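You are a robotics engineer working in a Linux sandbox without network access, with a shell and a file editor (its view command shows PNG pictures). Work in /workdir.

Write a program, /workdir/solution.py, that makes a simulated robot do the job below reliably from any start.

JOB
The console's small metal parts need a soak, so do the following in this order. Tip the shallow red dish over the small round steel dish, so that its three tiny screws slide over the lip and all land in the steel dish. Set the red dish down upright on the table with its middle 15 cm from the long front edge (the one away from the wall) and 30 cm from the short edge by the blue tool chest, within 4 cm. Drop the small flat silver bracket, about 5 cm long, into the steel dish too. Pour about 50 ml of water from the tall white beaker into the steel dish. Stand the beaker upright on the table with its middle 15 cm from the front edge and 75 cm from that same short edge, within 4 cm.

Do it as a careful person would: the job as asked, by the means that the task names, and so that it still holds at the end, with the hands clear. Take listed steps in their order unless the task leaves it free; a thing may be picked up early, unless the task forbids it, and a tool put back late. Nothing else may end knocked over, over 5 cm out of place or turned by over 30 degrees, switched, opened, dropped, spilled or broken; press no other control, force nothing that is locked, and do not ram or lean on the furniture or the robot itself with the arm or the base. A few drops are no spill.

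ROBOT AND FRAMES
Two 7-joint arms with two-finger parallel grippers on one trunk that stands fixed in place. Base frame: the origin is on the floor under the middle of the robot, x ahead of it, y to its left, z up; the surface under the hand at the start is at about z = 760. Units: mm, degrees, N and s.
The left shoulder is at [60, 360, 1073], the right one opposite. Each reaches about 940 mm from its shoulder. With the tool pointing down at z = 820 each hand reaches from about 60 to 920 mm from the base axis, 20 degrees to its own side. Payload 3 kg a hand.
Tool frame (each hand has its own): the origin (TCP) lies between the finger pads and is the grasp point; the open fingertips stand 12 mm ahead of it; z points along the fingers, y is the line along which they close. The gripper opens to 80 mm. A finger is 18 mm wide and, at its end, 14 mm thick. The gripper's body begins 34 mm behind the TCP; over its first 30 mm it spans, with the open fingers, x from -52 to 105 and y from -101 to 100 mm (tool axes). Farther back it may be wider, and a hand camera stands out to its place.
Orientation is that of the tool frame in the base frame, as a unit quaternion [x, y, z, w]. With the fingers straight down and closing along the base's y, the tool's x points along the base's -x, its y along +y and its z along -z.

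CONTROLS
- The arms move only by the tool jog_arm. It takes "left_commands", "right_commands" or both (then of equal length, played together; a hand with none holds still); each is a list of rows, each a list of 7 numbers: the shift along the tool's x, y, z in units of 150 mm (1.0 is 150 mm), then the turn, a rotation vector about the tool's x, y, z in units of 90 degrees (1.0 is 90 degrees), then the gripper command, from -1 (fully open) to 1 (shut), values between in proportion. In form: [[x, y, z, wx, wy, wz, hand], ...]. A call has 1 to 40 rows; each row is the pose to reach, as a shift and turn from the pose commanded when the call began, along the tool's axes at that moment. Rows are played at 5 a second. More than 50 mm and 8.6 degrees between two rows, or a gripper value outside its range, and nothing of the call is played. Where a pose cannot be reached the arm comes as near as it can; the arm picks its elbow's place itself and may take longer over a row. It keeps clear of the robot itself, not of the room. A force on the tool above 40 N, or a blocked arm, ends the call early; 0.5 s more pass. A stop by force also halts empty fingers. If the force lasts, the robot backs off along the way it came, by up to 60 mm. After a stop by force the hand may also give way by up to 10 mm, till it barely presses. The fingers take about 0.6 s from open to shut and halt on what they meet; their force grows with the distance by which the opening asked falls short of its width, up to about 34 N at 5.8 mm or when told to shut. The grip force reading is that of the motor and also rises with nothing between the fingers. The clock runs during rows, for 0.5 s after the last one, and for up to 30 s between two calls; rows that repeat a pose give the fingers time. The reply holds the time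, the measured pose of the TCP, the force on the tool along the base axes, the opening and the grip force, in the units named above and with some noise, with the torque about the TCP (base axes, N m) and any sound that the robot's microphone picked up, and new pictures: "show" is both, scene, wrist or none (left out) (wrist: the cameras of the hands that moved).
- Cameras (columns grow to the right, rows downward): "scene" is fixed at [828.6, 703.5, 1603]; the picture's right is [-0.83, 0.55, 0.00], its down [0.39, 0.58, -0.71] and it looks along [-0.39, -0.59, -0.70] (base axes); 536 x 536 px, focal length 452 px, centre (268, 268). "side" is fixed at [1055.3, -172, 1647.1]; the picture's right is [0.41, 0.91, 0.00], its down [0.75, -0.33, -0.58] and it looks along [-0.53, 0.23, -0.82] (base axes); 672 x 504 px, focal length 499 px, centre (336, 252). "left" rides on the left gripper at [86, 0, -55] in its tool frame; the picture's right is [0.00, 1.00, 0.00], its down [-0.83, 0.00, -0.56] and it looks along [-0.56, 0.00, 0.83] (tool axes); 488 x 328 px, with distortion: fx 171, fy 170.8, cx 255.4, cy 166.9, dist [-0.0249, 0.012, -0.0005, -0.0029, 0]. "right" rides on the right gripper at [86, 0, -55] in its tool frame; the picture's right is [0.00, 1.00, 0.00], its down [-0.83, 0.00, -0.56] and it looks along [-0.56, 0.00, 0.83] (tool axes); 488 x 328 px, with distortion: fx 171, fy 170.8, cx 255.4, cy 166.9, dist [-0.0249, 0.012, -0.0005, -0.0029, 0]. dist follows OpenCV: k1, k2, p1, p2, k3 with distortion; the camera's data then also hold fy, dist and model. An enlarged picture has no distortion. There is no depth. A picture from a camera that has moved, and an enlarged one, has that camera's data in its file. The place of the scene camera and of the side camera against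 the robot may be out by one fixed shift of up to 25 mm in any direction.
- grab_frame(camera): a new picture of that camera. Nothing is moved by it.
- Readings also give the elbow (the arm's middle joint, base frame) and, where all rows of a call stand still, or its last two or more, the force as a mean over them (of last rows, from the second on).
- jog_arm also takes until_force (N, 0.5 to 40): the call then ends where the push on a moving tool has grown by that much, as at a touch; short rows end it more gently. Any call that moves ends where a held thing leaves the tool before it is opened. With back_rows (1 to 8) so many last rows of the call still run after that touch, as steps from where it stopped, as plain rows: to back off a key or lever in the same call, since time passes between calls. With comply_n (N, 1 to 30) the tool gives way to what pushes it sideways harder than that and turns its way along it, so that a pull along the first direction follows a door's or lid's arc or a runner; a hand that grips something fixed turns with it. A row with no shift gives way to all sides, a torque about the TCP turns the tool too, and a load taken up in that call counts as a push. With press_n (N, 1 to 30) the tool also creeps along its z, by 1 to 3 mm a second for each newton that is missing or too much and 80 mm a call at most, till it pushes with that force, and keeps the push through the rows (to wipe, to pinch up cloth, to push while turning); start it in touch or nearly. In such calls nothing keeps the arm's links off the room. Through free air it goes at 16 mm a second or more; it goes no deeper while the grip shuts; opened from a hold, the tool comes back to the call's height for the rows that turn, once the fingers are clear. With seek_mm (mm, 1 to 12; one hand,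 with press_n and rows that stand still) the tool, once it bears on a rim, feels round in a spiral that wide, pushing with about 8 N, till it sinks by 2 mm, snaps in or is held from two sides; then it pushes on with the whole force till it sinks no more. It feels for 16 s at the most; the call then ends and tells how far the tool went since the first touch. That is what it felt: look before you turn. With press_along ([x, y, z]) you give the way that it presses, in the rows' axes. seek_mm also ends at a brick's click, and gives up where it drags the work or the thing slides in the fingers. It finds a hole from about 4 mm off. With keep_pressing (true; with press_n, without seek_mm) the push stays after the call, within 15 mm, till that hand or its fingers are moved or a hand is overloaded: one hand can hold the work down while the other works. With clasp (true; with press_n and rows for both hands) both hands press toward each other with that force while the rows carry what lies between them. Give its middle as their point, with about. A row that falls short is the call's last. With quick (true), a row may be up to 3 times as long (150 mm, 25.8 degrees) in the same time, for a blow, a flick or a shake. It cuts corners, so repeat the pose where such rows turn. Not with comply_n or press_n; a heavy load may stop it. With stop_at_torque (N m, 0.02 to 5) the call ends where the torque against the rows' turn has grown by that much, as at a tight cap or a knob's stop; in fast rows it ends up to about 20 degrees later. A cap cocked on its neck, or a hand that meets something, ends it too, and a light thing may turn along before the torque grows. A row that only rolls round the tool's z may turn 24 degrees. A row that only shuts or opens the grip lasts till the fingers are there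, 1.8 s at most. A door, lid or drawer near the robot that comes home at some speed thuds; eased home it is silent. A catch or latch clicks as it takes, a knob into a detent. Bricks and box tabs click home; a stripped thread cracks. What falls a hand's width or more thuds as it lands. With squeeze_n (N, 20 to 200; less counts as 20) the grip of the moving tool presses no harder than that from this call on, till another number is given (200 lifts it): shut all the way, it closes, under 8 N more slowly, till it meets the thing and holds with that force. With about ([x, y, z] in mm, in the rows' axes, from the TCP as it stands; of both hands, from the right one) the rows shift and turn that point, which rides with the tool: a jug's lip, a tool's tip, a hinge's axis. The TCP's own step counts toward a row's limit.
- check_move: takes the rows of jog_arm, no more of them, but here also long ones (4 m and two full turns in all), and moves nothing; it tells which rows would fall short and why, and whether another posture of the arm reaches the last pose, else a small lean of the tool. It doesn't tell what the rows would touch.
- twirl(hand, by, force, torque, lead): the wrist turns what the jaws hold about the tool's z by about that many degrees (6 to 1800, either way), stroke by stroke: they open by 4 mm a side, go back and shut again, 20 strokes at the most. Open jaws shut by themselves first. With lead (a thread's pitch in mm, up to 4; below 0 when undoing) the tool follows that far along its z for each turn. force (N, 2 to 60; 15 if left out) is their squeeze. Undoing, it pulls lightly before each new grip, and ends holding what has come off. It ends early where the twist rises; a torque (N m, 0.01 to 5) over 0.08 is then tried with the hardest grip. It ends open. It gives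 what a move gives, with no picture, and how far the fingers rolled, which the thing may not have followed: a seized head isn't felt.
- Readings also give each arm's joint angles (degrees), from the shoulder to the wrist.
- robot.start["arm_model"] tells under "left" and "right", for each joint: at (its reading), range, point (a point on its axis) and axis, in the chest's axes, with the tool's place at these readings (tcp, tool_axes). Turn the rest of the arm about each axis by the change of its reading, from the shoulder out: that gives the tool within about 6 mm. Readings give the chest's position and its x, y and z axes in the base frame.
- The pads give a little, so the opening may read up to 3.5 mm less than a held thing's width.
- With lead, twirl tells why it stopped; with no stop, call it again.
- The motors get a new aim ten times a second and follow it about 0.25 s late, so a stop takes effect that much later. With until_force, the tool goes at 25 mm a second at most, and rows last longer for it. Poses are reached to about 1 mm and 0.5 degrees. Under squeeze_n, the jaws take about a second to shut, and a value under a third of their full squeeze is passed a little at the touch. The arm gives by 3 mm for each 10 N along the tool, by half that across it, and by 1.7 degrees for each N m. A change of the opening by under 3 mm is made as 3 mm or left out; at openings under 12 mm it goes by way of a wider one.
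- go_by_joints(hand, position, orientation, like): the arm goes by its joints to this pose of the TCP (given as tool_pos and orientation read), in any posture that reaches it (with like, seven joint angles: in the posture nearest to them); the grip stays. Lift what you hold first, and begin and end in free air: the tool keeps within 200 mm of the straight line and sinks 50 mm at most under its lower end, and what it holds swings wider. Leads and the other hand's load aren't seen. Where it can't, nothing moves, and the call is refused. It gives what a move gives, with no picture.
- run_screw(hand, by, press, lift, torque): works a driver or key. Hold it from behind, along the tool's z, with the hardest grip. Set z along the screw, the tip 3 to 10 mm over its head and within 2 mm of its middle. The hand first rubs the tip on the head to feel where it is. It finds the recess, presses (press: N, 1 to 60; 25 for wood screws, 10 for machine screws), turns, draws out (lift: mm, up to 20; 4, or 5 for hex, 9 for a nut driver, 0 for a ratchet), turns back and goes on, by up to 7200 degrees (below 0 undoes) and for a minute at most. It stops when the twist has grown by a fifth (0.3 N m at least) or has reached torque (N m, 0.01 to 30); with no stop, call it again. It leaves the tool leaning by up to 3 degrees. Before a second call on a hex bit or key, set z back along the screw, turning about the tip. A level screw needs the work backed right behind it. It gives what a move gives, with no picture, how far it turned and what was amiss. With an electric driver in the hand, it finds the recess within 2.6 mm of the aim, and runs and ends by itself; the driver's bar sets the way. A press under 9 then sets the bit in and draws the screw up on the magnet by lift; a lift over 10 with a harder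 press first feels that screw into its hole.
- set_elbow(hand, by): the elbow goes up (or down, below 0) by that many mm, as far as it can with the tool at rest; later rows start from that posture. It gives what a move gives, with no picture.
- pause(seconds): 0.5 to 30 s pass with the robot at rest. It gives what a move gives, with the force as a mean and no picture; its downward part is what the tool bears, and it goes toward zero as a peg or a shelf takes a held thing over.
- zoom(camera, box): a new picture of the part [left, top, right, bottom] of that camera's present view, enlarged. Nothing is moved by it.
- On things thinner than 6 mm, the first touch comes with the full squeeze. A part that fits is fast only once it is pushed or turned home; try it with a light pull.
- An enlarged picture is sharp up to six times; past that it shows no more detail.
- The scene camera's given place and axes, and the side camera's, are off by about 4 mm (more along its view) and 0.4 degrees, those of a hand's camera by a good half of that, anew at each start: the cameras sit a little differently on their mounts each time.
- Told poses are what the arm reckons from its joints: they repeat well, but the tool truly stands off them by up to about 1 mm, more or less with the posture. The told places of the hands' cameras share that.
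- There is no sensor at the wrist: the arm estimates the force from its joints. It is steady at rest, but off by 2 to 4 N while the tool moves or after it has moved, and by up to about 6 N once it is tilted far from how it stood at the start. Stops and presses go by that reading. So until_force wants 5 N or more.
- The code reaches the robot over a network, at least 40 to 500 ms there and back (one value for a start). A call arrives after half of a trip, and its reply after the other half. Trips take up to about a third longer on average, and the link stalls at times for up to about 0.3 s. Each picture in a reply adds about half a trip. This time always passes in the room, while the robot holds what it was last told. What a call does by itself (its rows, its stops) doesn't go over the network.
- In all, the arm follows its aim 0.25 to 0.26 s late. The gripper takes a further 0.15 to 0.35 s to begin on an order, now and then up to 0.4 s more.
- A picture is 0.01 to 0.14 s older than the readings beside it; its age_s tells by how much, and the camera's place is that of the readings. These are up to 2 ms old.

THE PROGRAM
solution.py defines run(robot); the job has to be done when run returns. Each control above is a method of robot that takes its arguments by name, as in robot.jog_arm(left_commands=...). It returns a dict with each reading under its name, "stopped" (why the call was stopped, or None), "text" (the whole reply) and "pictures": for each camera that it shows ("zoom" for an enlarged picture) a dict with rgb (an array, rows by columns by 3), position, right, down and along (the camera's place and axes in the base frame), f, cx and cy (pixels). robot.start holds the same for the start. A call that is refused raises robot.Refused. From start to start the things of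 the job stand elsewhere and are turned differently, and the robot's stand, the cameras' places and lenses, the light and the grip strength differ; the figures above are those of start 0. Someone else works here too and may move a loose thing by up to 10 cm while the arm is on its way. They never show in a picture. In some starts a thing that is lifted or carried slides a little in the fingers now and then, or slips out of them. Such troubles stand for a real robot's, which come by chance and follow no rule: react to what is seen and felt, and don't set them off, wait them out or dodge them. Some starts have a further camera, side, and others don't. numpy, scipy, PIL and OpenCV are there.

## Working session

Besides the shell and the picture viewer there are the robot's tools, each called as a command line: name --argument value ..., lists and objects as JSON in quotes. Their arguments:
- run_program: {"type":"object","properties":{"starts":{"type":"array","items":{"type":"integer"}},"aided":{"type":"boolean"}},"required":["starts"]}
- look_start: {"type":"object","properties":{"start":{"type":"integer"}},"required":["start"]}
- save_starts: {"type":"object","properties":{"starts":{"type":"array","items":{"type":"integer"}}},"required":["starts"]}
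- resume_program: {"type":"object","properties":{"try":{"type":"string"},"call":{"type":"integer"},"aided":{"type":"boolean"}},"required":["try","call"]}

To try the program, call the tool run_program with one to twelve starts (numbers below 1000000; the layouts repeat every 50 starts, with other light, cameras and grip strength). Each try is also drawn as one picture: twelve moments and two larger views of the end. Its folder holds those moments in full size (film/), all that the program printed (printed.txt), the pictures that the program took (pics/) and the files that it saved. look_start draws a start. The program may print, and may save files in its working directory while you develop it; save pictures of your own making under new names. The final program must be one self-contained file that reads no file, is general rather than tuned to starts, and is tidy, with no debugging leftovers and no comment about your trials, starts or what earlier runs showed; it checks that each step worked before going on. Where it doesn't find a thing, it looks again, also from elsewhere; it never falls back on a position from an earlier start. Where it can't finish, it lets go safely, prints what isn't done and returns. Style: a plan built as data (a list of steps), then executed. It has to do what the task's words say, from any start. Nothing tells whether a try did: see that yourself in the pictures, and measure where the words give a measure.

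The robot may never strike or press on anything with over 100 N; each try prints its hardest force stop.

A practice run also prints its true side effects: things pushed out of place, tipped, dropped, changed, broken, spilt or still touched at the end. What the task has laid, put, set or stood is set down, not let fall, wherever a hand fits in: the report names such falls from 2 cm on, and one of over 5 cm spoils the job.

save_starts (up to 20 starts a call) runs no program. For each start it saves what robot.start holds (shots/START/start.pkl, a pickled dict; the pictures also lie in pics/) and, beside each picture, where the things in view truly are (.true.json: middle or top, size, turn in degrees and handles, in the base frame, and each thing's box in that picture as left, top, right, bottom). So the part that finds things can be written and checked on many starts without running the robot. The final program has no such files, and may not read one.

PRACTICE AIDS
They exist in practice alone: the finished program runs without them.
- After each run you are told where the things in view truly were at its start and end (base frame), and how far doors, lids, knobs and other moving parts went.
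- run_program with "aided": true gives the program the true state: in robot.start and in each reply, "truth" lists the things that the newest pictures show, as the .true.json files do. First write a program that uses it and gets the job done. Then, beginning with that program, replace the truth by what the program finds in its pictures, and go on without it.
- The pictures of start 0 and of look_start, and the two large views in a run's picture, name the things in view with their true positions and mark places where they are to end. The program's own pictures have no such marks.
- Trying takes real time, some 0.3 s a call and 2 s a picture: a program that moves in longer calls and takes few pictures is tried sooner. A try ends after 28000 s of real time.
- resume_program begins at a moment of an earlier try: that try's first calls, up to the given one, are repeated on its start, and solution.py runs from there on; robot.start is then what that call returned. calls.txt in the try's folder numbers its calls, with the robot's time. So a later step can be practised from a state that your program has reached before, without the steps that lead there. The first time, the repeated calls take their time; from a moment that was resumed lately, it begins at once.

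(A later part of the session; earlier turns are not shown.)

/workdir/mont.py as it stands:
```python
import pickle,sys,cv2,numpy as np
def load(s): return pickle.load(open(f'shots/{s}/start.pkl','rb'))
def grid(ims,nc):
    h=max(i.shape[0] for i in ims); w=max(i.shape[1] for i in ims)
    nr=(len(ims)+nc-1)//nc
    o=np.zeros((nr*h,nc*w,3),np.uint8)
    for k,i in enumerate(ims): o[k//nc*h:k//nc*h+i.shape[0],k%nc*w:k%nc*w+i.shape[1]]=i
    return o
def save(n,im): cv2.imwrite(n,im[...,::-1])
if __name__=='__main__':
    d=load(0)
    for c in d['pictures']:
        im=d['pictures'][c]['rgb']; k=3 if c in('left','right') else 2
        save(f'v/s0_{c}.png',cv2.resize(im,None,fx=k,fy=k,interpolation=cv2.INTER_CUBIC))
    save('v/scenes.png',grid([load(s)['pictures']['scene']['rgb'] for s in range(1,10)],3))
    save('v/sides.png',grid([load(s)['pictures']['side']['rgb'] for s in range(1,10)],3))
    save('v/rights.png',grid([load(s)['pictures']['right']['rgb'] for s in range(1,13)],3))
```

View /workdir/v/s0_side.png

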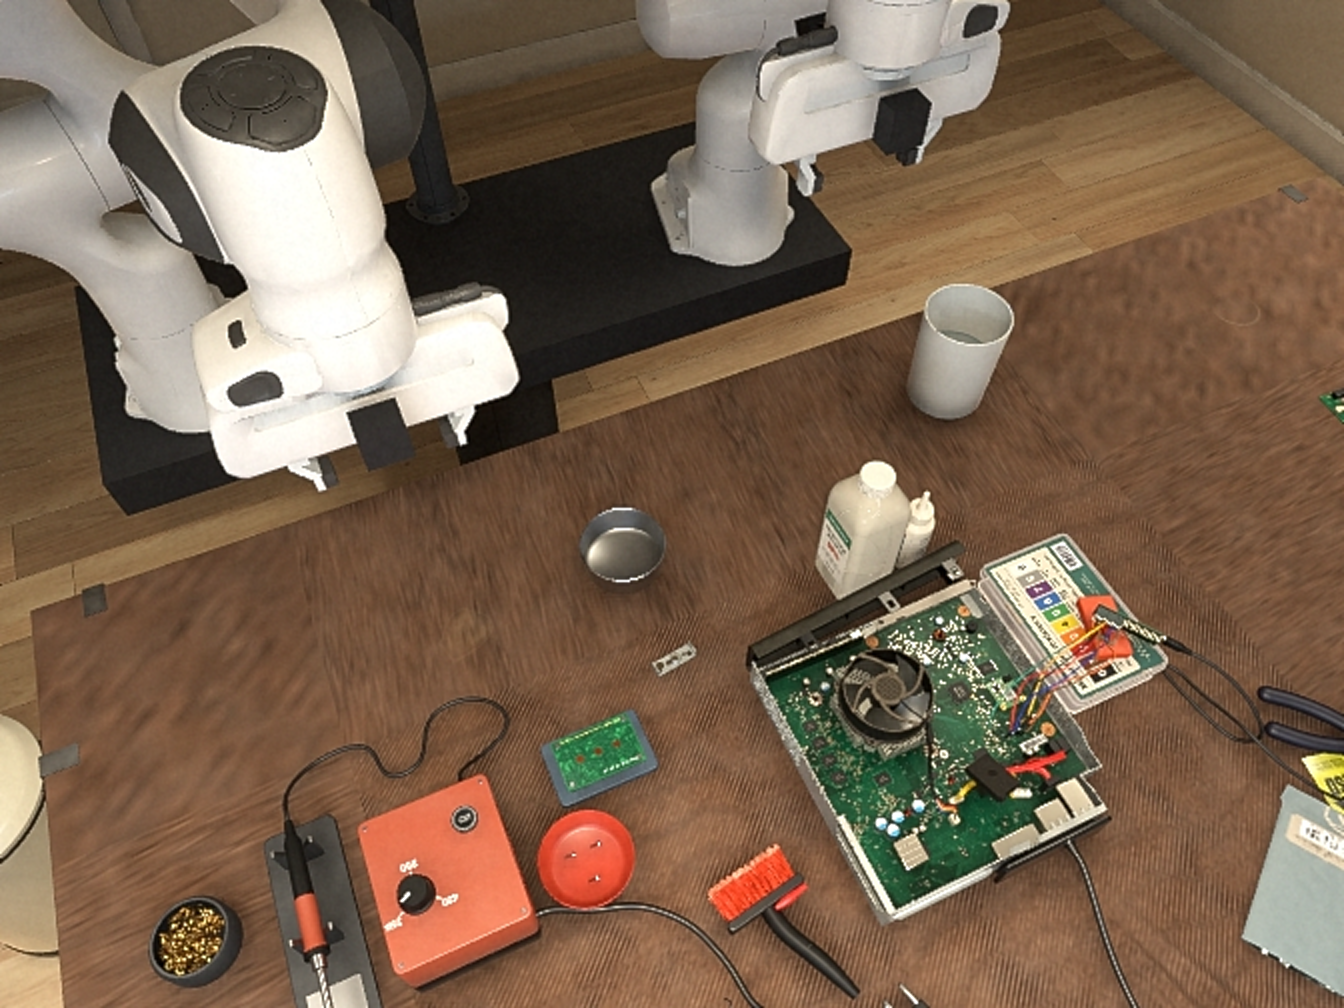

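View /workdir/v/s0_scene.png

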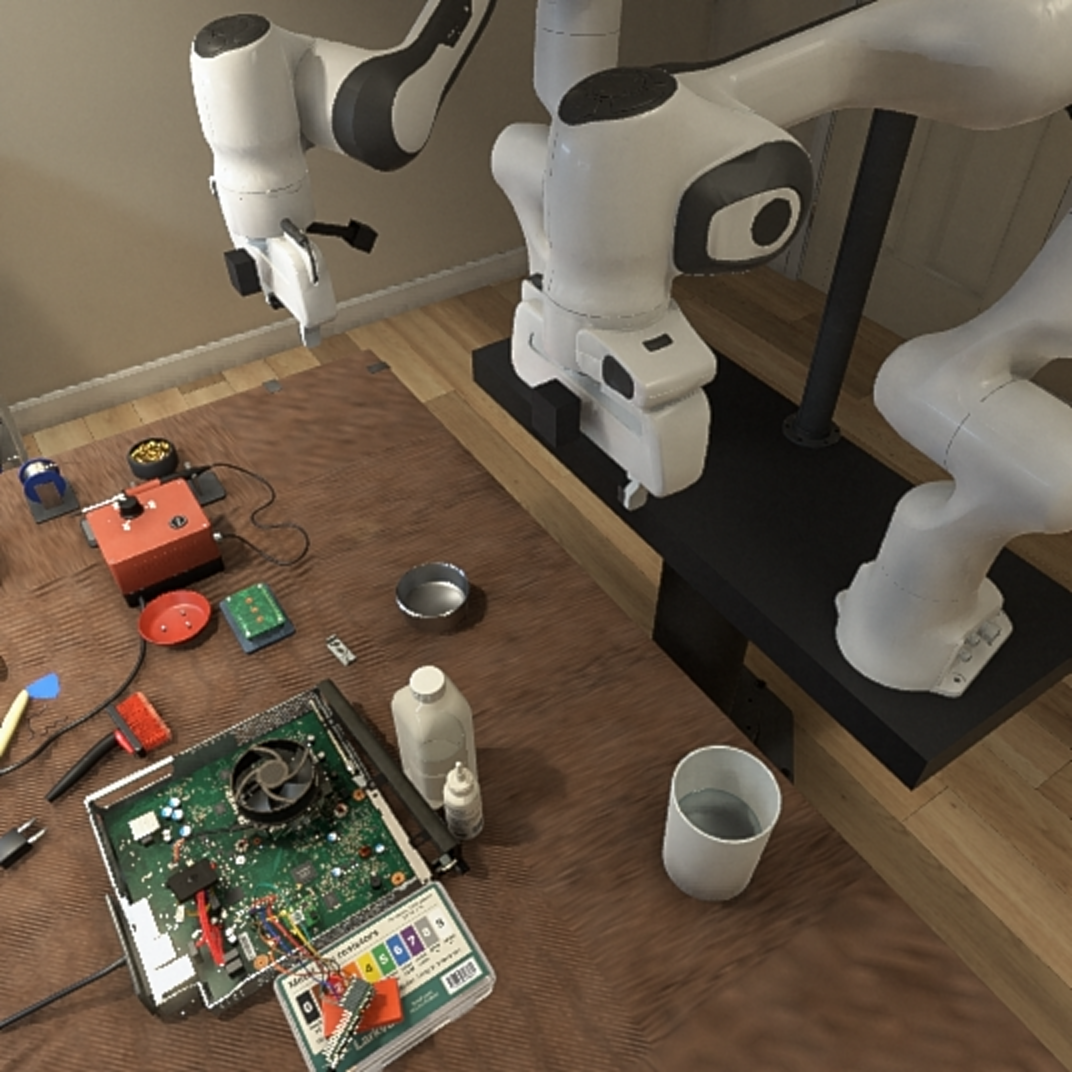

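View /workdir/v/s0_right.png

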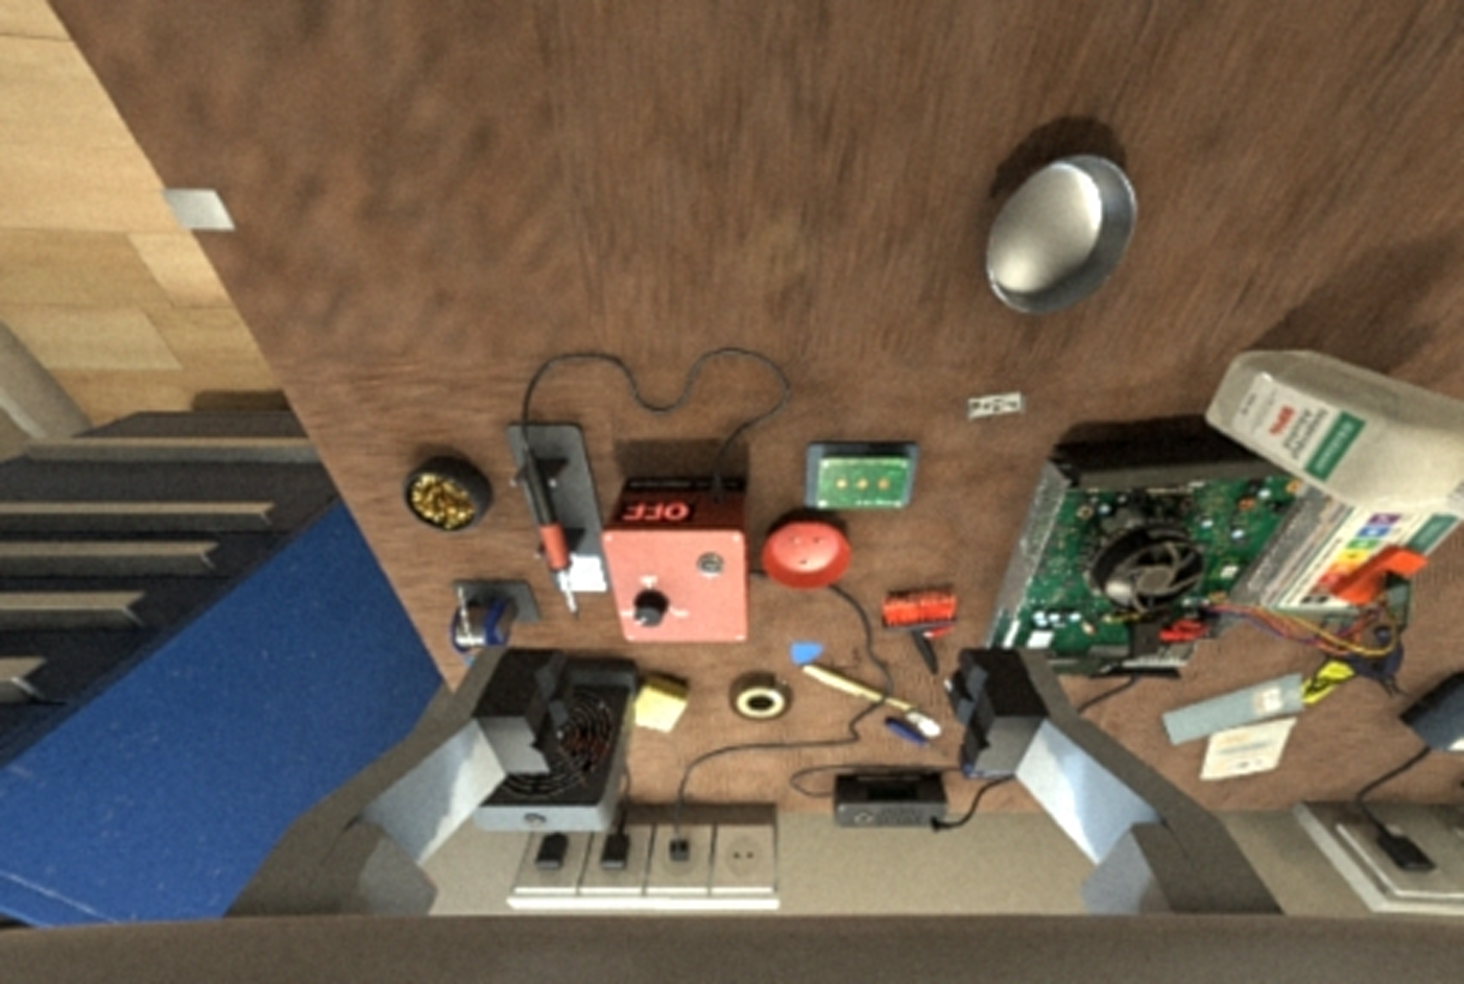

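View /workdir/v/scenes.png

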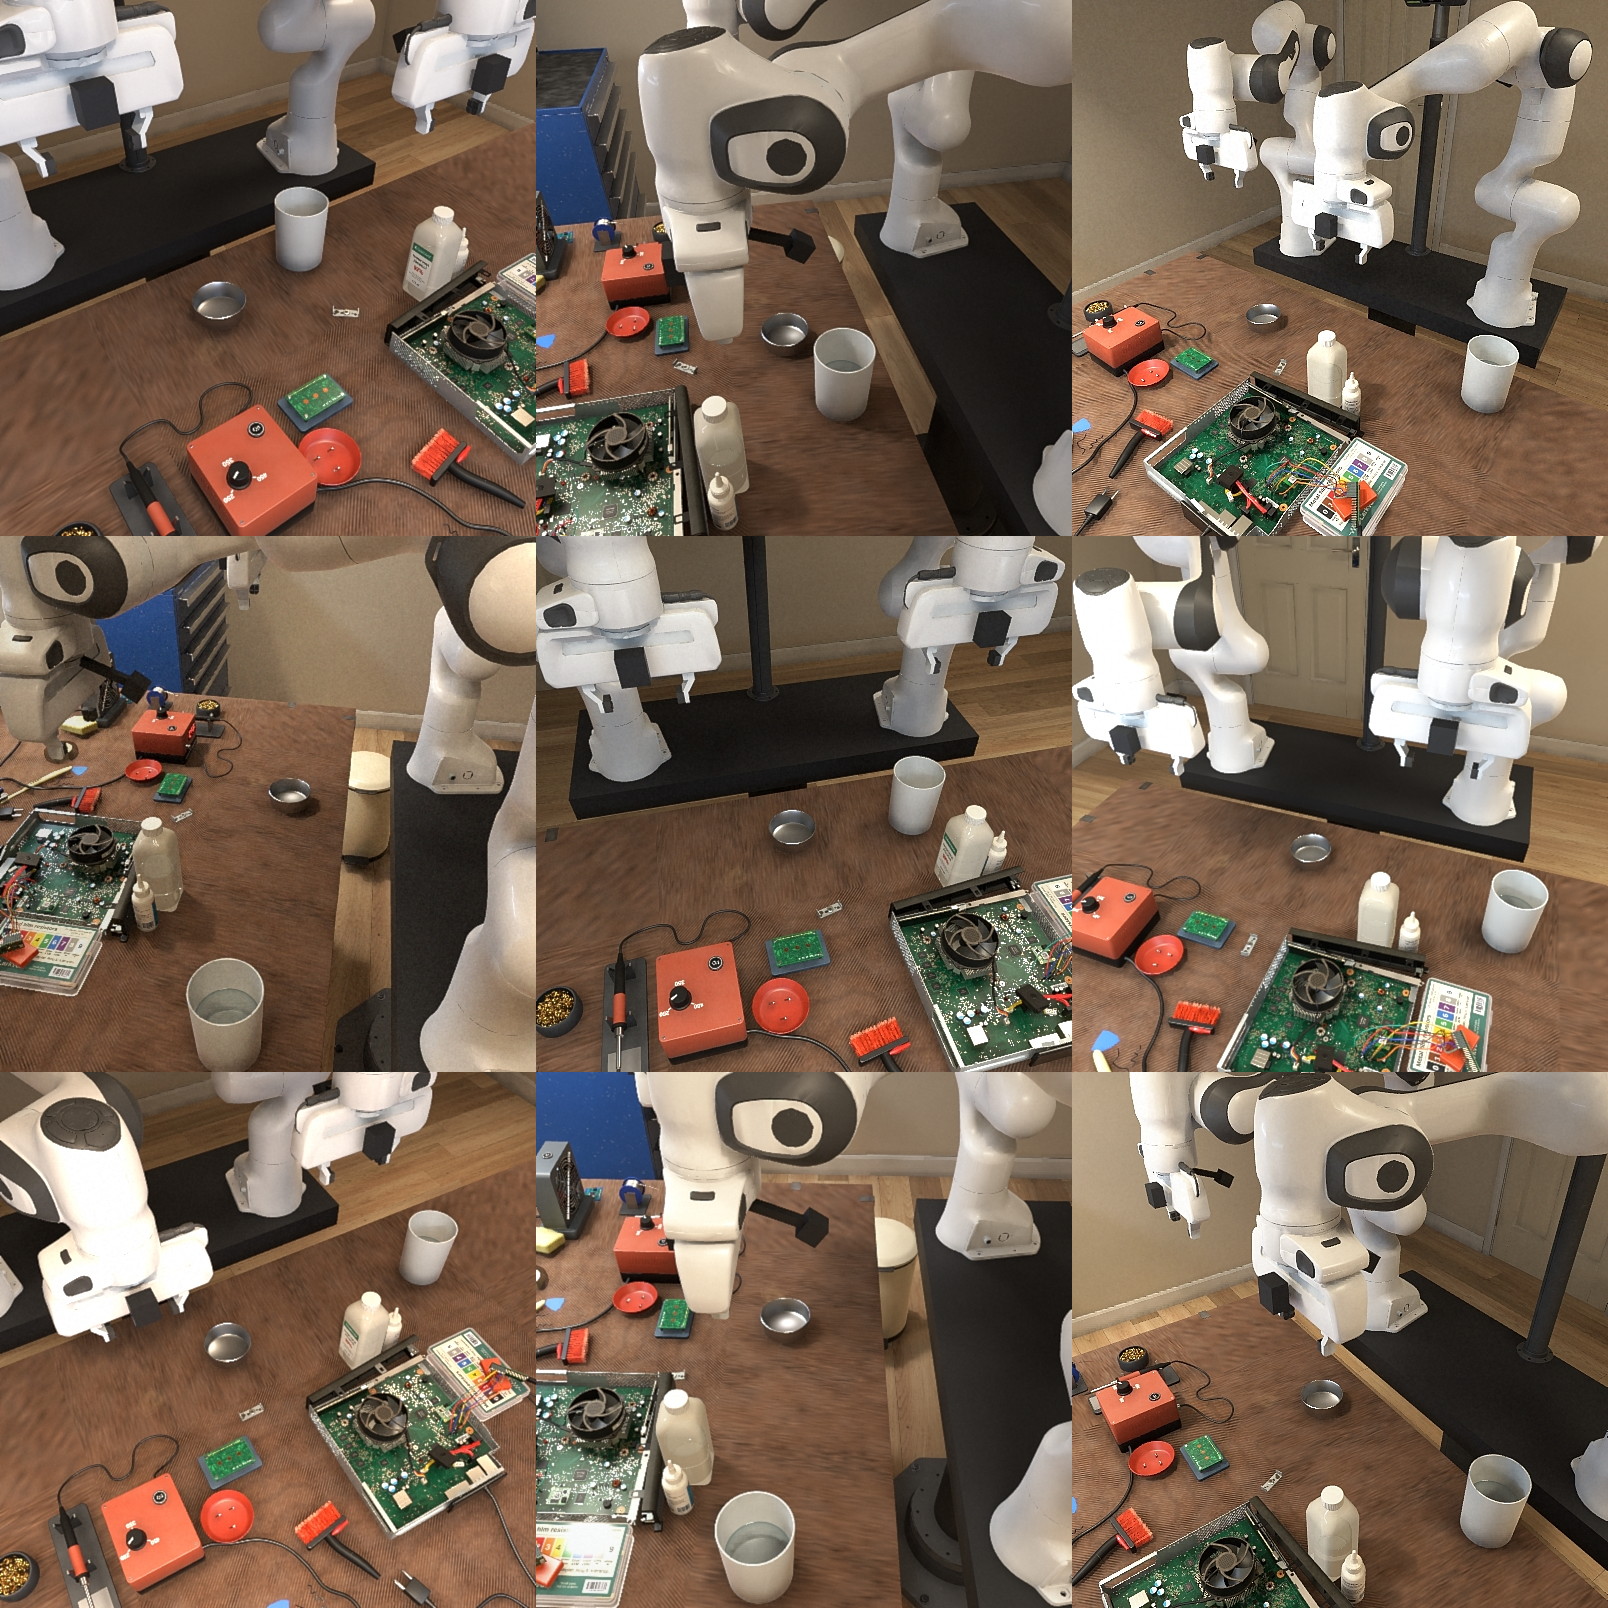

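View /workdir/v/rights.png

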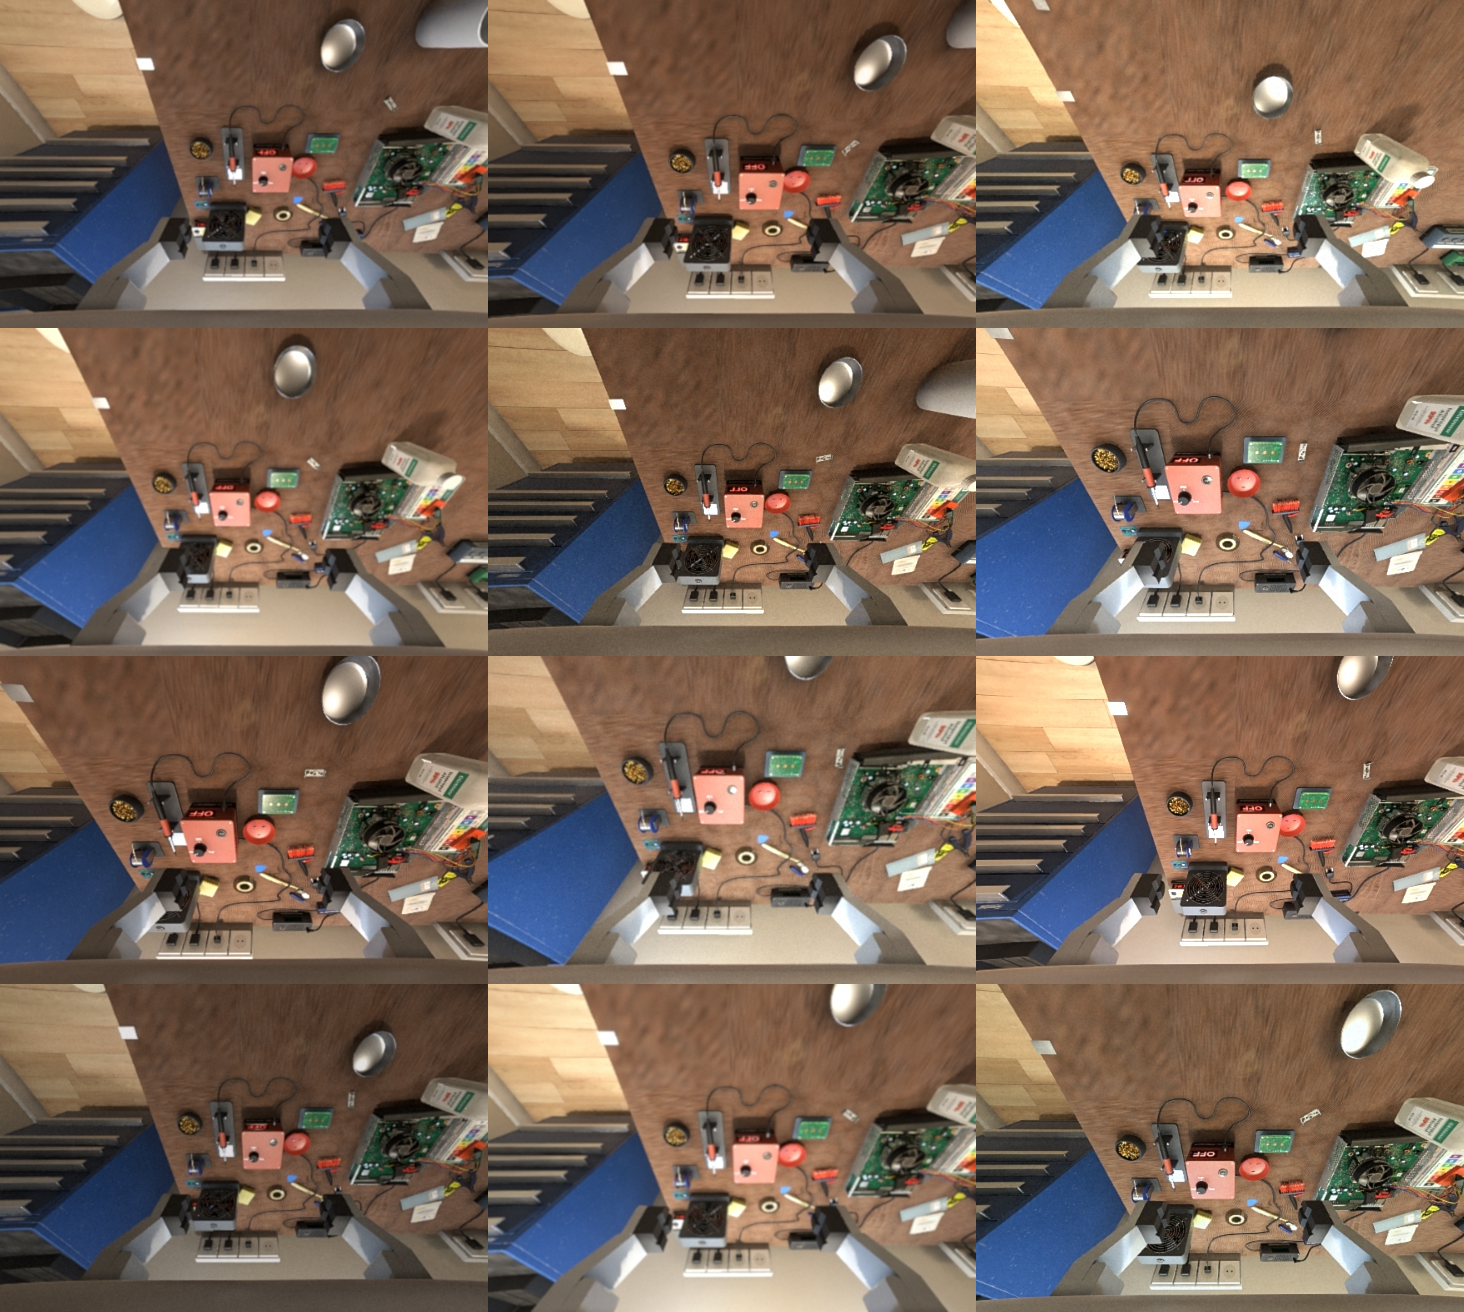

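```bash
cd /workdir && mkdir -p dev && cat > dev/base.py <<'E'
import numpy as np, cv2, pickle, time
from scipy.spatial.transform import Rotation as Rot
DOWN=np.diag([-1.,1,-1])
def rot(axis,deg):
    a={'x':(1,0,0),'y':(0,1,0),'z':(0,0,1)}[axis] if isinstance(axis,str) else axis
    a=np.array(a,float); return Rot.from_rotvec(a/np.linalg.norm(a)*np.radians(deg)).as_matrix()
class Arm:
    def __init__(s,robot,side):
        s.r=robot; s.side=side; s.take(robot.start); s.g=1-s.opening/40 if s.last[side+'_grasp_force']<5 else 1
    def take(s,rep):
        s.last=rep
        s.p=np.array(rep[s.side+'_tool_pos']); s.R=Rot.from_quat(rep[s.side+'_orientation']).as_matrix()
        s.opening=rep[s.side+'_opening']; s.F=np.array(rep[s.side+'_force']); return rep
    def say(s,tag=''):
        r=s.last;k=s.side+'_'
        print(tag,'t',r['time_s'],r[k+'tool_pos'],'F',r[k+'force'],'T',r[k+'torque'],'op',r[k+'opening'],r[k+'grasp_force'],'q',r[k+'joint angles'],r['stopped'])
    def rows(s,poses,step=35,turn=7):
        out=[];p,R=s.p,s.R
        for q,S in poses:
            q=np.array(q,float); w=Rot.from_matrix(R.T@S).as_rotvec()
            n=max(1,int(np.ceil(max(np.linalg.norm(q-p)/step,np.degrees(np.linalg.norm(w))/turn))))
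            out+=[(p+(q-p)*k/n,R@Rot.from_rotvec(w*k/n).as_matrix()) for k in range(1,n+1)]
            p,R=q,S
        return out
    def play(s,ps,**kw):
        for i in range(0,len(ps),40):
            rows=[[*(s.R.T@(p-s.p)/150),*(Rot.from_matrix(s.R.T@R).as_rotvec()/(np.pi/2)),float(np.clip(s.g,-1,1))] for p,R in ps[i:i+40]]
            rep=s.take(s.r.jog_arm(**{s.side+'_commands':[[float(v) for v in r] for r in rows]},**kw))
            if rep['stopped']: print('STOP',rep['stopped']); break
        return rep
    def go(s,p,R=None,step=35,turn=7,**kw):
        return s.play(s.rows([(p,s.R if R is None else R)],step,turn),**kw)
    def grip(s,mm,n=3,**kw):
        s.g=1-mm/40
        return s.take(s.r.jog_arm(**{s.side+'_commands':[[0,0,0,0,0,0,s.g]]*n},**kw))
LOG=[]
def keep(name,rep):
    LOG.append((name,rep)); pickle.dump(LOG,open('log.pkl','wb'))
    return rep
def proj(c,P):
    d=np.asarray(P,float)-c['position']; z=d@c['along']; x=d@c['right']/z; y=d@c['down']/z
    if c.get('dist') is not None:
        k1,k2,p1,p2,k3=c['dist']; r=x*x+y*y; a=1+r*(k1+r*(k2+r*k3))
        x,y=x*a+2*p1*x*y+p2*(r+2*x*x),y*a+p1*(r+2*y*y)+2*p2*x*y
    return np.stack([c['cx']+c['f']*x,c['cy']+c.get('fy',c['f'])*y],-1)
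def truth(rep): return {t['name']:t for t in rep.get('truth',[])}
def zoomat(robot,cam,c,P,mm,name):
    u=proj(c,P); h=mm*c['f']/((np.array(P)-c['position'])@c['along']); H,W=c['rgb'].shape[:2]
    box=[int(max(0,u[0]-h)),int(max(0,u[1]-h)),int(min(W,u[0]+h)),int(min(H,u[1]+h))]
    try: return keep(name,robot.zoom(camera=cam,box=box))
    except robot.Refused as e: print('refused',name,box,e)
E
cat > dev/e1.py <<'E'
def run(robot):
    T=truth(robot.start); L=Arm(robot,'left'); R=Arm(robot,'right')
    print({k:v for k,v in T.items() if k in('water beaker','screw dish','steel rinse dish')})
    P={k:np.array(T[n]['centre']) for k,n in dict(red='screw dish',steel='steel rinse dish',br='drive bracket',be='water beaker').items()}
    pics=robot.start['pictures']
    for k,mm in (('red',60),('br',40),('be',100),('steel',60)):
        zoomat(robot,'scene',pics['scene'],P[k],mm,'scene_'+k)
    zoomat(robot,'scene',pics['scene'],R.p+[0,0,60],140,'scene_hand')
    print(LOG[-1][1]['text'], {k:(v if k!='rgb' else v.shape) for k,v in LOG[-1][1]['pictures']['zoom'].items()})
    for k,mm,h in (('red',60,130),('br',40,70),('steel',60,110)):
        R.go(P[k]+[-20,0,h],DOWN); R.say(k)
        c=keep('r_'+k,robot.grab_frame(camera='right'))['pictures']['right']
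        zoomat(robot,'right',c,P[k],mm,'rz_'+k)
    print(R.last['text'])
    print(LOG[-1][1]['text'], {k:(v if k!='rgb' else v.shape) for k,v in LOG[-1][1]['pictures']['zoom'].items()})
    print(LOG[-1][1]['truth'])
    for i,off in enumerate(([0,0,160],[45,0,130],[86,0,130])):
        L.go(P['be']+off,DOWN); L.say('be')
        c=keep(f'l_be{i}',robot.grab_frame(camera='left'))['pictures']['left']
        zoomat(robot,'left',c,P['be']+[0,0,60],80,f'lz_be{i}')
E
cat dev/base.py dev/e1.py > solution.py
```

```text
(no output)
```

run_program --starts '[0]' --aided true

```text
start 0: the program ran to its end; ended at 12 s after 23 calls; force stops 0; side effects: none; picture: runs/003_start0/film.png
truly, at the start (base frame, mm): screw dish middle [790.0, -140.0, 770.0], turned -90.0 degrees; steel rinse dish middle [513.0, 9.0, 778.0], turned -165.0 degrees; work table middle [830.0, 300.0, 383.0], turned -90.0 degrees; drive bracket middle [640.0, 10.0, 765.0], turned -82.0 degrees; water beaker middle [449.0, 449.0, 825.0], turned -136.0 degrees; alcohol bottle cap middle [624.0, 222.0, 924.0], turned -89.0 degrees; soldering station power key middle [740.0, -222.0, 846.0], slid to -0.0 (shut 0.0, open 2.0); flux bottle nozzle cap middle [630.0, 284.0, 857.0], turned -90.0 degrees; soldering iron lead middle [630.0, -256.0, 769.0]; temperature dial middle [782.0, -274.0, 853.0], turned to -120.0 degrees (shut -120.0, open 120.0); isopropyl alcohol bottle middle [624.0, 222.0, 844.0], turned -89.0 degrees; practice board middle [705.0, -95.0, 770.0], turned -90.0 degrees; soldering station middle [770.0, -250.0, 802.0], turned -90.0 degrees; flux bottle middle [630.0, 284.0, 803.0], turned -90.0 degrees; soldering iron middle [757.0, -365.0, 800.0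], turned 0.0 degrees; console front cover middle [680.0, 201.0, 785.0], turned -90.0 degrees
truly, at the end (base frame, mm): screw dish middle [790.0, -140.0, 770.0], turned -90.0 degrees; steel rinse dish middle [513.0, 9.0, 778.0], turned -165.0 degrees; work table middle [830.0, 300.0, 383.0], turned -90.0 degrees; drive bracket middle [640.0, 10.0, 765.0], turned -82.0 degrees; water beaker middle [449.0, 449.0, 825.0], turned -136.0 degrees; flux bottle nozzle cap middle [630.0, 284.0, 857.0], turned -90.0 degrees; alcohol bottle cap middle [624.0, 222.0, 924.0], turned -89.0 degrees; flux bottle middle [630.0, 284.0, 803.0], turned -90.0 degrees; isopropyl alcohol bottle middle [624.0, 222.0, 844.0], turned -89.0 degrees; near box latch middle [724.0, 441.0, 778.0], turned to -0.0 degrees (shut 0.0, open 90.0); resistor bundle middle [707.0, 393.0, 765.0], turned -88.0 degrees; practice board middle [705.0, -95.0, 770.0], turned -90.0 degrees; console front cover middle [680.0, 201.0, 785.0], turned -90.0 degrees; resistor box lid middle [769.0, 385.0, 791.0], turned to -0.0 degrees (shut 0.0, open 105.0); resistor kit box middle [769.0, 386.0, 772.0], turned -90.0 degrees; antistatic foam block middle [796.0, 398.0, 799.0], turned -19.0 degrees
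truly, parts that move: soldering station power key slides from 0 (shut) to 2 (open) mm: -0 at the start, -0 to -0 on the way, -0 at the end; temperature dial turns from -120 (shut) to 120 (open) degrees: -120 at the start, -120 to -120 on the way, -120 at the end; cooling fan rotor turns from 0 (shut) to 360 (open) degrees: -0 at the start, -0 to -0 on the way, -0 at the end; near box latch turns from 0 (shut) to 90 (open) degrees: -0 at the start, -0 to -0 on the way, -0 at the end; resistor box lid turns from 0 (shut) to 105 (open) degrees: -0 at the start, -0 to -0 on the way, -0 at the end
 'tilt': 0, 'foot_top_z': [0.0, 767.0]}, {'name': 'drive bracket', 'centre': [640.0, 10.0, 765.0], 'size': [44.0, 14.0, 10.0], 'yaw': -82.0, 'tilt': 0, 'foot_top_z': [760.0, 770.0]}, {'name': 'water beaker', 'centre': [449.0, 449.0, 825.0], 'size': [96.0, 94.0, 130.0], 'yaw': -136.0, 'tilt': 0, 'foot_top_z': [760.0, 890.0]}, {'name': 'alcohol bottle cap', 'centre': [624.0, 222.0, 924.0], 'size': [32.0, 32.0, 16.0], 'yaw': -89.0, 'tilt': 0, 'foot_top_z': [916.0, 932.0]}, {'name': 'isopropyl alcohol bottle', 'centre': [624.0, 222.0, 844.0], 'size': [62.0, 62.0, 169.0], 'yaw': -89.0, 'tilt': 0, 'foot_top_z': [760.0, 929.0]}, {'name': 'practice board', 'centre': [705.0, -95.0, 770.0], 'size': [96.0, 64.0, 20.0], 'yaw': -90.0, 'tilt': 0, 'foot_top_z': [760.0, 780.0]}, {'name': 'console front cover', 'centre': [680.0, 201.0, 785.0], 'size': [257.0, 60.0, 50.0], 'yaw': -90.0, 'tilt': 0, 'foot_top_z': [760.0, 810.0]}, {'name': 'flux bottle nozzle cap', 'centre': [630.0, 284.0, 857.0], 'size': [27.0, 27.0, 39.0], 'yaw': -90.0, 'tilt': 0, 'foot_top_z': [838.0, 877.0]}, {'name': 'soldering iron lead', 'centre': [630.0, -256.0, 769.0], 'corners': [[698.0, -218.0, 800.0], [614.0, -167.0, 762.0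], [605.0, -348.0, 764.0], [662.0, -365.0, 798.0]], 'top_z': 800.0}, {'name': 'flux bottle', 'centre': [630.0, 284.0, 803.0], 'size': [35.0, 35.0, 86.0], 'yaw': -90.0, 'tilt': 0, 'foot_top_z': [760.0, 846.0]}, {'name': 'cooling fan rotor', 'centre': [775.0, 163.0, 813.0], 'moves': 'turns', 'axis': [0.0, 0.0, 1.0], 'pivot': [775.0, 163.0, 812.0], 'now': -0.0, 'shut_open': [0.0, 360.0]}, {'name': 'soldering station power key', 'centre': [740.0, -222.0, 846.0], 'handles': [[740.0, -222.0, 847.0]], 'moves': 'slides', 'axis': [0.0, 0.0, -1.0], 'now': -0.0, 'shut_open': [0.0, 2.0]}, {'name': 'opened games console', 'centre': [824.0, 196.0, 794.0], 'size': [256.0, 269.0, 68.0], 'yaw': -90.0, 'tilt': 0, 'foot_top_z': [760.0, 828.0]}, {'name': 'soldering station', 'centre': [770.0, -250.0, 802.0], 'size': [110.0, 125.0, 84.0], 'yaw': -90.0, 'tilt': 0, 'foot_top_z': [760.0, 844.0]}]
be t 9.3 [448.6, 449.8, 985.3] F [-1.4, -0.3, 2.0] T [0.03, -0.11, 0.07] op 79.9 0.0 q [-5.0, -18.9, -8.3, 152.5, -3.5, 46.3, -10.4] None
be t 10.6 [494.0, 447.9, 954.6] F [-1.9, -0.3, 0.3] T [0.19, -0.14, 0.02] op 79.9 0.0 q [-3.6, -7.5, -7.9, 146.4, -1.6, 41.2, -10.3] None
be t 11.9 [535.7, 449.2, 954.8] F [-1.5, 2.5, 0.6] T [-0.25, -0.14, -0.12] op 79.9 0.0 q [-3.1, -1.0, -7.6, 138.7, -0.2, 42.4, -10.5] None
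```

```bash
cd /workdir && ls runs/003_start0 runs/003_start0/*/ && cut -c1-700 runs/003_start0/printed.txt | head -70; cat > lg.py <<'E'
import pickle,glob,cv2,numpy as np
from mont import grid,save
def log(run):
    f=glob.glob(f'runs/{run:03d}_*/**/log.pkl',recursive=True)[0]
    return pickle.load(open(f,'rb'))
def pic(rep): return list(rep['pictures'].values())[0]
def fit(im,w): k=w/max(im.shape[:2]); return cv2.resize(im,None,fx=k,fy=k,interpolation=cv2.INTER_CUBIC if k>1 else cv2.INTER_AREA)
def lab(im,t):
    im=np.ascontiguousarray(im).copy(); cv2.putText(im,t,(4,16),0,.5,(0,0,0),3); cv2.putText(im,t,(4,16),0,.5,(255,255,0),1); return im
def show(run,names,out,w=500,nc=3):
    L=log(run); save(out,grid([lab(fit(pic(r)['rgb'],w),n) for n,r in L if r.get('pictures') and (names is None or any(n.startswith(k) for k in names))],nc))
E
python3 -c "
from lg import *
show(3,None,'v/a.png',430,4)"
```

```text
runs/003_start0:
calls.txt
film
film.png
log.pkl
pics
printed.txt
solution.py

runs/003_start0/film/:
00_0s.png
01_0s.png
02_5s.png
03_5s.png
04_5s.png
05_5s.png
06_11s.png
07_11s.png
08_11s.png
09_11s.png
10_12s.png
11_12s.png

runs/003_start0/pics/:
000_left.json
000_left.png
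000_right.json
000_right.png
000_scene.json
000_scene.png
000_side.json
000_side.png
001_zoom.json
001_zoom.png
002_zoom.json
002_zoom.png
003_zoom.json
003_zoom.png
004_zoom.json
004_zoom.png
005_zoom.json
005_zoom.png
007_right.json
007_right.png
008_zoom.json
008_zoom.png
011_right.json
011_right.png
012_zoom.json
012_zoom.png
014_right.json
014_right.png
015_zoom.json
015_zoom.png
017_left.json
017_left.png
018_zoom.json
018_zoom.png
021_left.json
021_left.png
022_zoom.json
022_zoom.png
024_left.json
024_left.png
025_zoom.json
025_zoom.png
{'screw dish': {'name': 'screw dish', 'centre': [790.0, -140.0, 770.0], 'size': [84.0, 82.0, 19.0], 'yaw': -90.0, 'tilt': 0, 'foot_top_z': [760.0, 779.0]}, 'steel rinse dish': {'name': 'steel rinse dish', 'centre': [513.0, 9.0, 778.0], 'size': [90.0, 88.0, 35.0], 'yaw': -165.0, 'tilt': 0, 'foot_top_z': [760.0, 795.0]}, 'water beaker': {'name': 'water beaker', 'centre': [449.0, 449.0, 825.0], 'size': [96.0, 94.0, 130.0], 'yaw': -136.0, 'tilt': 0, 'foot_top_z': [760.0, 890.0]}}
4.00 times; it has an f, cx and cy of its own {'position': array([ 828.6,  703.5, 1603. ]), 'right': array([-0.8341,  0.5516,  0.    ]), 'down': array([ 0.3868,  0.5849, -0.7129]), 'along': array([-0.3933, -0.5947, -0.7012]), 'f': 1810.2, 'cx': 768.0, 'cy': 852.0, 'age_s': 0.119, 'rgb': (536, 536, 3)}
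red t 3.0 [770.7, -139.6, 900.5] F [-0.7, -1.7, 2.0] T [0.11, 0.03, -0.15] op 79.9 0.0 q [14.8, 46.1, 3.4, 74.8, -2.8, 59.3, 18.6] None
br t 5.3 [619.8, 9.6, 834.1] F [-0.8, -1.7, 0.4] T [0.25, -0.09, -0.09] op 79.9 0.1 q [28.9, 38.8, 5.1, 98.7, -4.9, 42.6, 36.6] None
steel t 6.9 [493.2, 8.3, 887.8] F [0.5, -1.5, 0.8] T [0.1, 0.08, -0.04] op 79.9 0.0 q [32.8, 18.6, 7.6, 123.5, -4.1, 37.9, 43.3] None
time_s: 6.9
left_tool_pos: [466.2, 257.2, 1150.8]
left_orientation: [0.0, 1.0, 0.0, 0.0]
left_force: [-1.7, -0.1, 1.1]
left_torque: [-0.02, -0.2, 0.04]
left_opening: 79.9
left_grasp_force: 0.1
left_joint angles: [5.1, -25.5, 7.8, 132.6, 3.6, 72.7, 11.1]
left_elbow: [-3.0, 354.0, 1392.8]
right_tool_pos: [493.2, 8.3, 887.8]
right_orientation: [0.001, 1.0, 0.001, 0.002]
right_force: [0.5, -1.5, 0.8]
right_torque: [0.1, 0.08, -0.04]
right_opening: 79.9
right_grasp_force: 0.0
right_joint angles: [32.8, 18.6, 7.6, 123.5, -4.1, 37.9, 43.3]
right_elbow: [203.9, -254.0, 1346.0]
right joints allow a turn about the tool's z of: [80.0, -290.0]
chest position: [0.2, -0.1, 1073.1]
chest axes: [[1.0, 0.0, -0.0002], [0.0, 1.0, 0.0], [0.0002, 0.0, 1.0]]
3.10 times; it has an f, cx and cy of its own {'position': array([407.8,   8.3, 942.6]), 'right': array([-1.e-04,  1.e+00, -4.e-04]), 'down': array([8.256e-01, 4.000e-04, 5.641e-01]), 'along': array([ 5.641e-01, -3.000e-04, -8.256e-01]), 'f': 529.5, 'cx': 243.0, 'cy': 180.5, 'age_s': 0.035, 'rgb': (327, 488, 3)}
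[{'name': 'screw dish', 'centre': [790.0, -140.0, 770.0], 'size': [84.0, 82.0, 19.0], 'yaw': -90.0, 'tilt': 0, 'foot_top_z': [760.0, 779.0]}, {'name': 'steel rinse dish', 'centre': [513.0, 9.0, 778.0], 'size': [90.0, 88.0, 35.0], 'yaw': -165.0, 'tilt': 0, 'foot_top_z': [760.0, 795.0]}, {'name': 'work table', 'centre': [830.0, 300.0, 383.0], 'size': [1750.0, 1030.0, 767.0], 'yaw': -90.0, 'tilt': 0, 'foot_top_z': [0.0, 767.0]}, {'name': 'drive bracket', 'centre': [640.0, 10.0, 765.0], 'size': [44.0, 14.0, 10.0], 'yaw': -82.0, 'tilt': 0, 'foot_top_z': [760.0, 770.0]}, {'name': 'water beaker', 'centre': [449.0, 449.0, 825.0], 'size': [96.0, 94.0, 130.0], 'yaw': -136.0, 'tilt': 0, 'foot_top_z': [
be t 9.3 [448.6, 449.8, 985.3] F [-1.4, -0.3, 2.0] T [0.03, -0.11, 0.07] op 79.9 0.0 q [-5.0, -18.9, -8.3, 152.5, -3.5, 46.3, -10.4] None
be t 10.6 [494.0, 447.9, 954.6] F [-1.9, -0.3, 0.3] T [0.19, -0.14, 0.02] op 79.9 0.0 q [-3.6, -7.5, -7.9, 146.4, -1.6, 41.2, -10.3] None
be t 11.9 [535.7, 449.2, 954.8] F [-1.5, 2.5, 0.6] T [-0.25, -0.14, -0.12] op 79.9 0.0 q [-3.1, -1.0, -7.6, 138.7, -0.2, 42.4, -10.5] None
```

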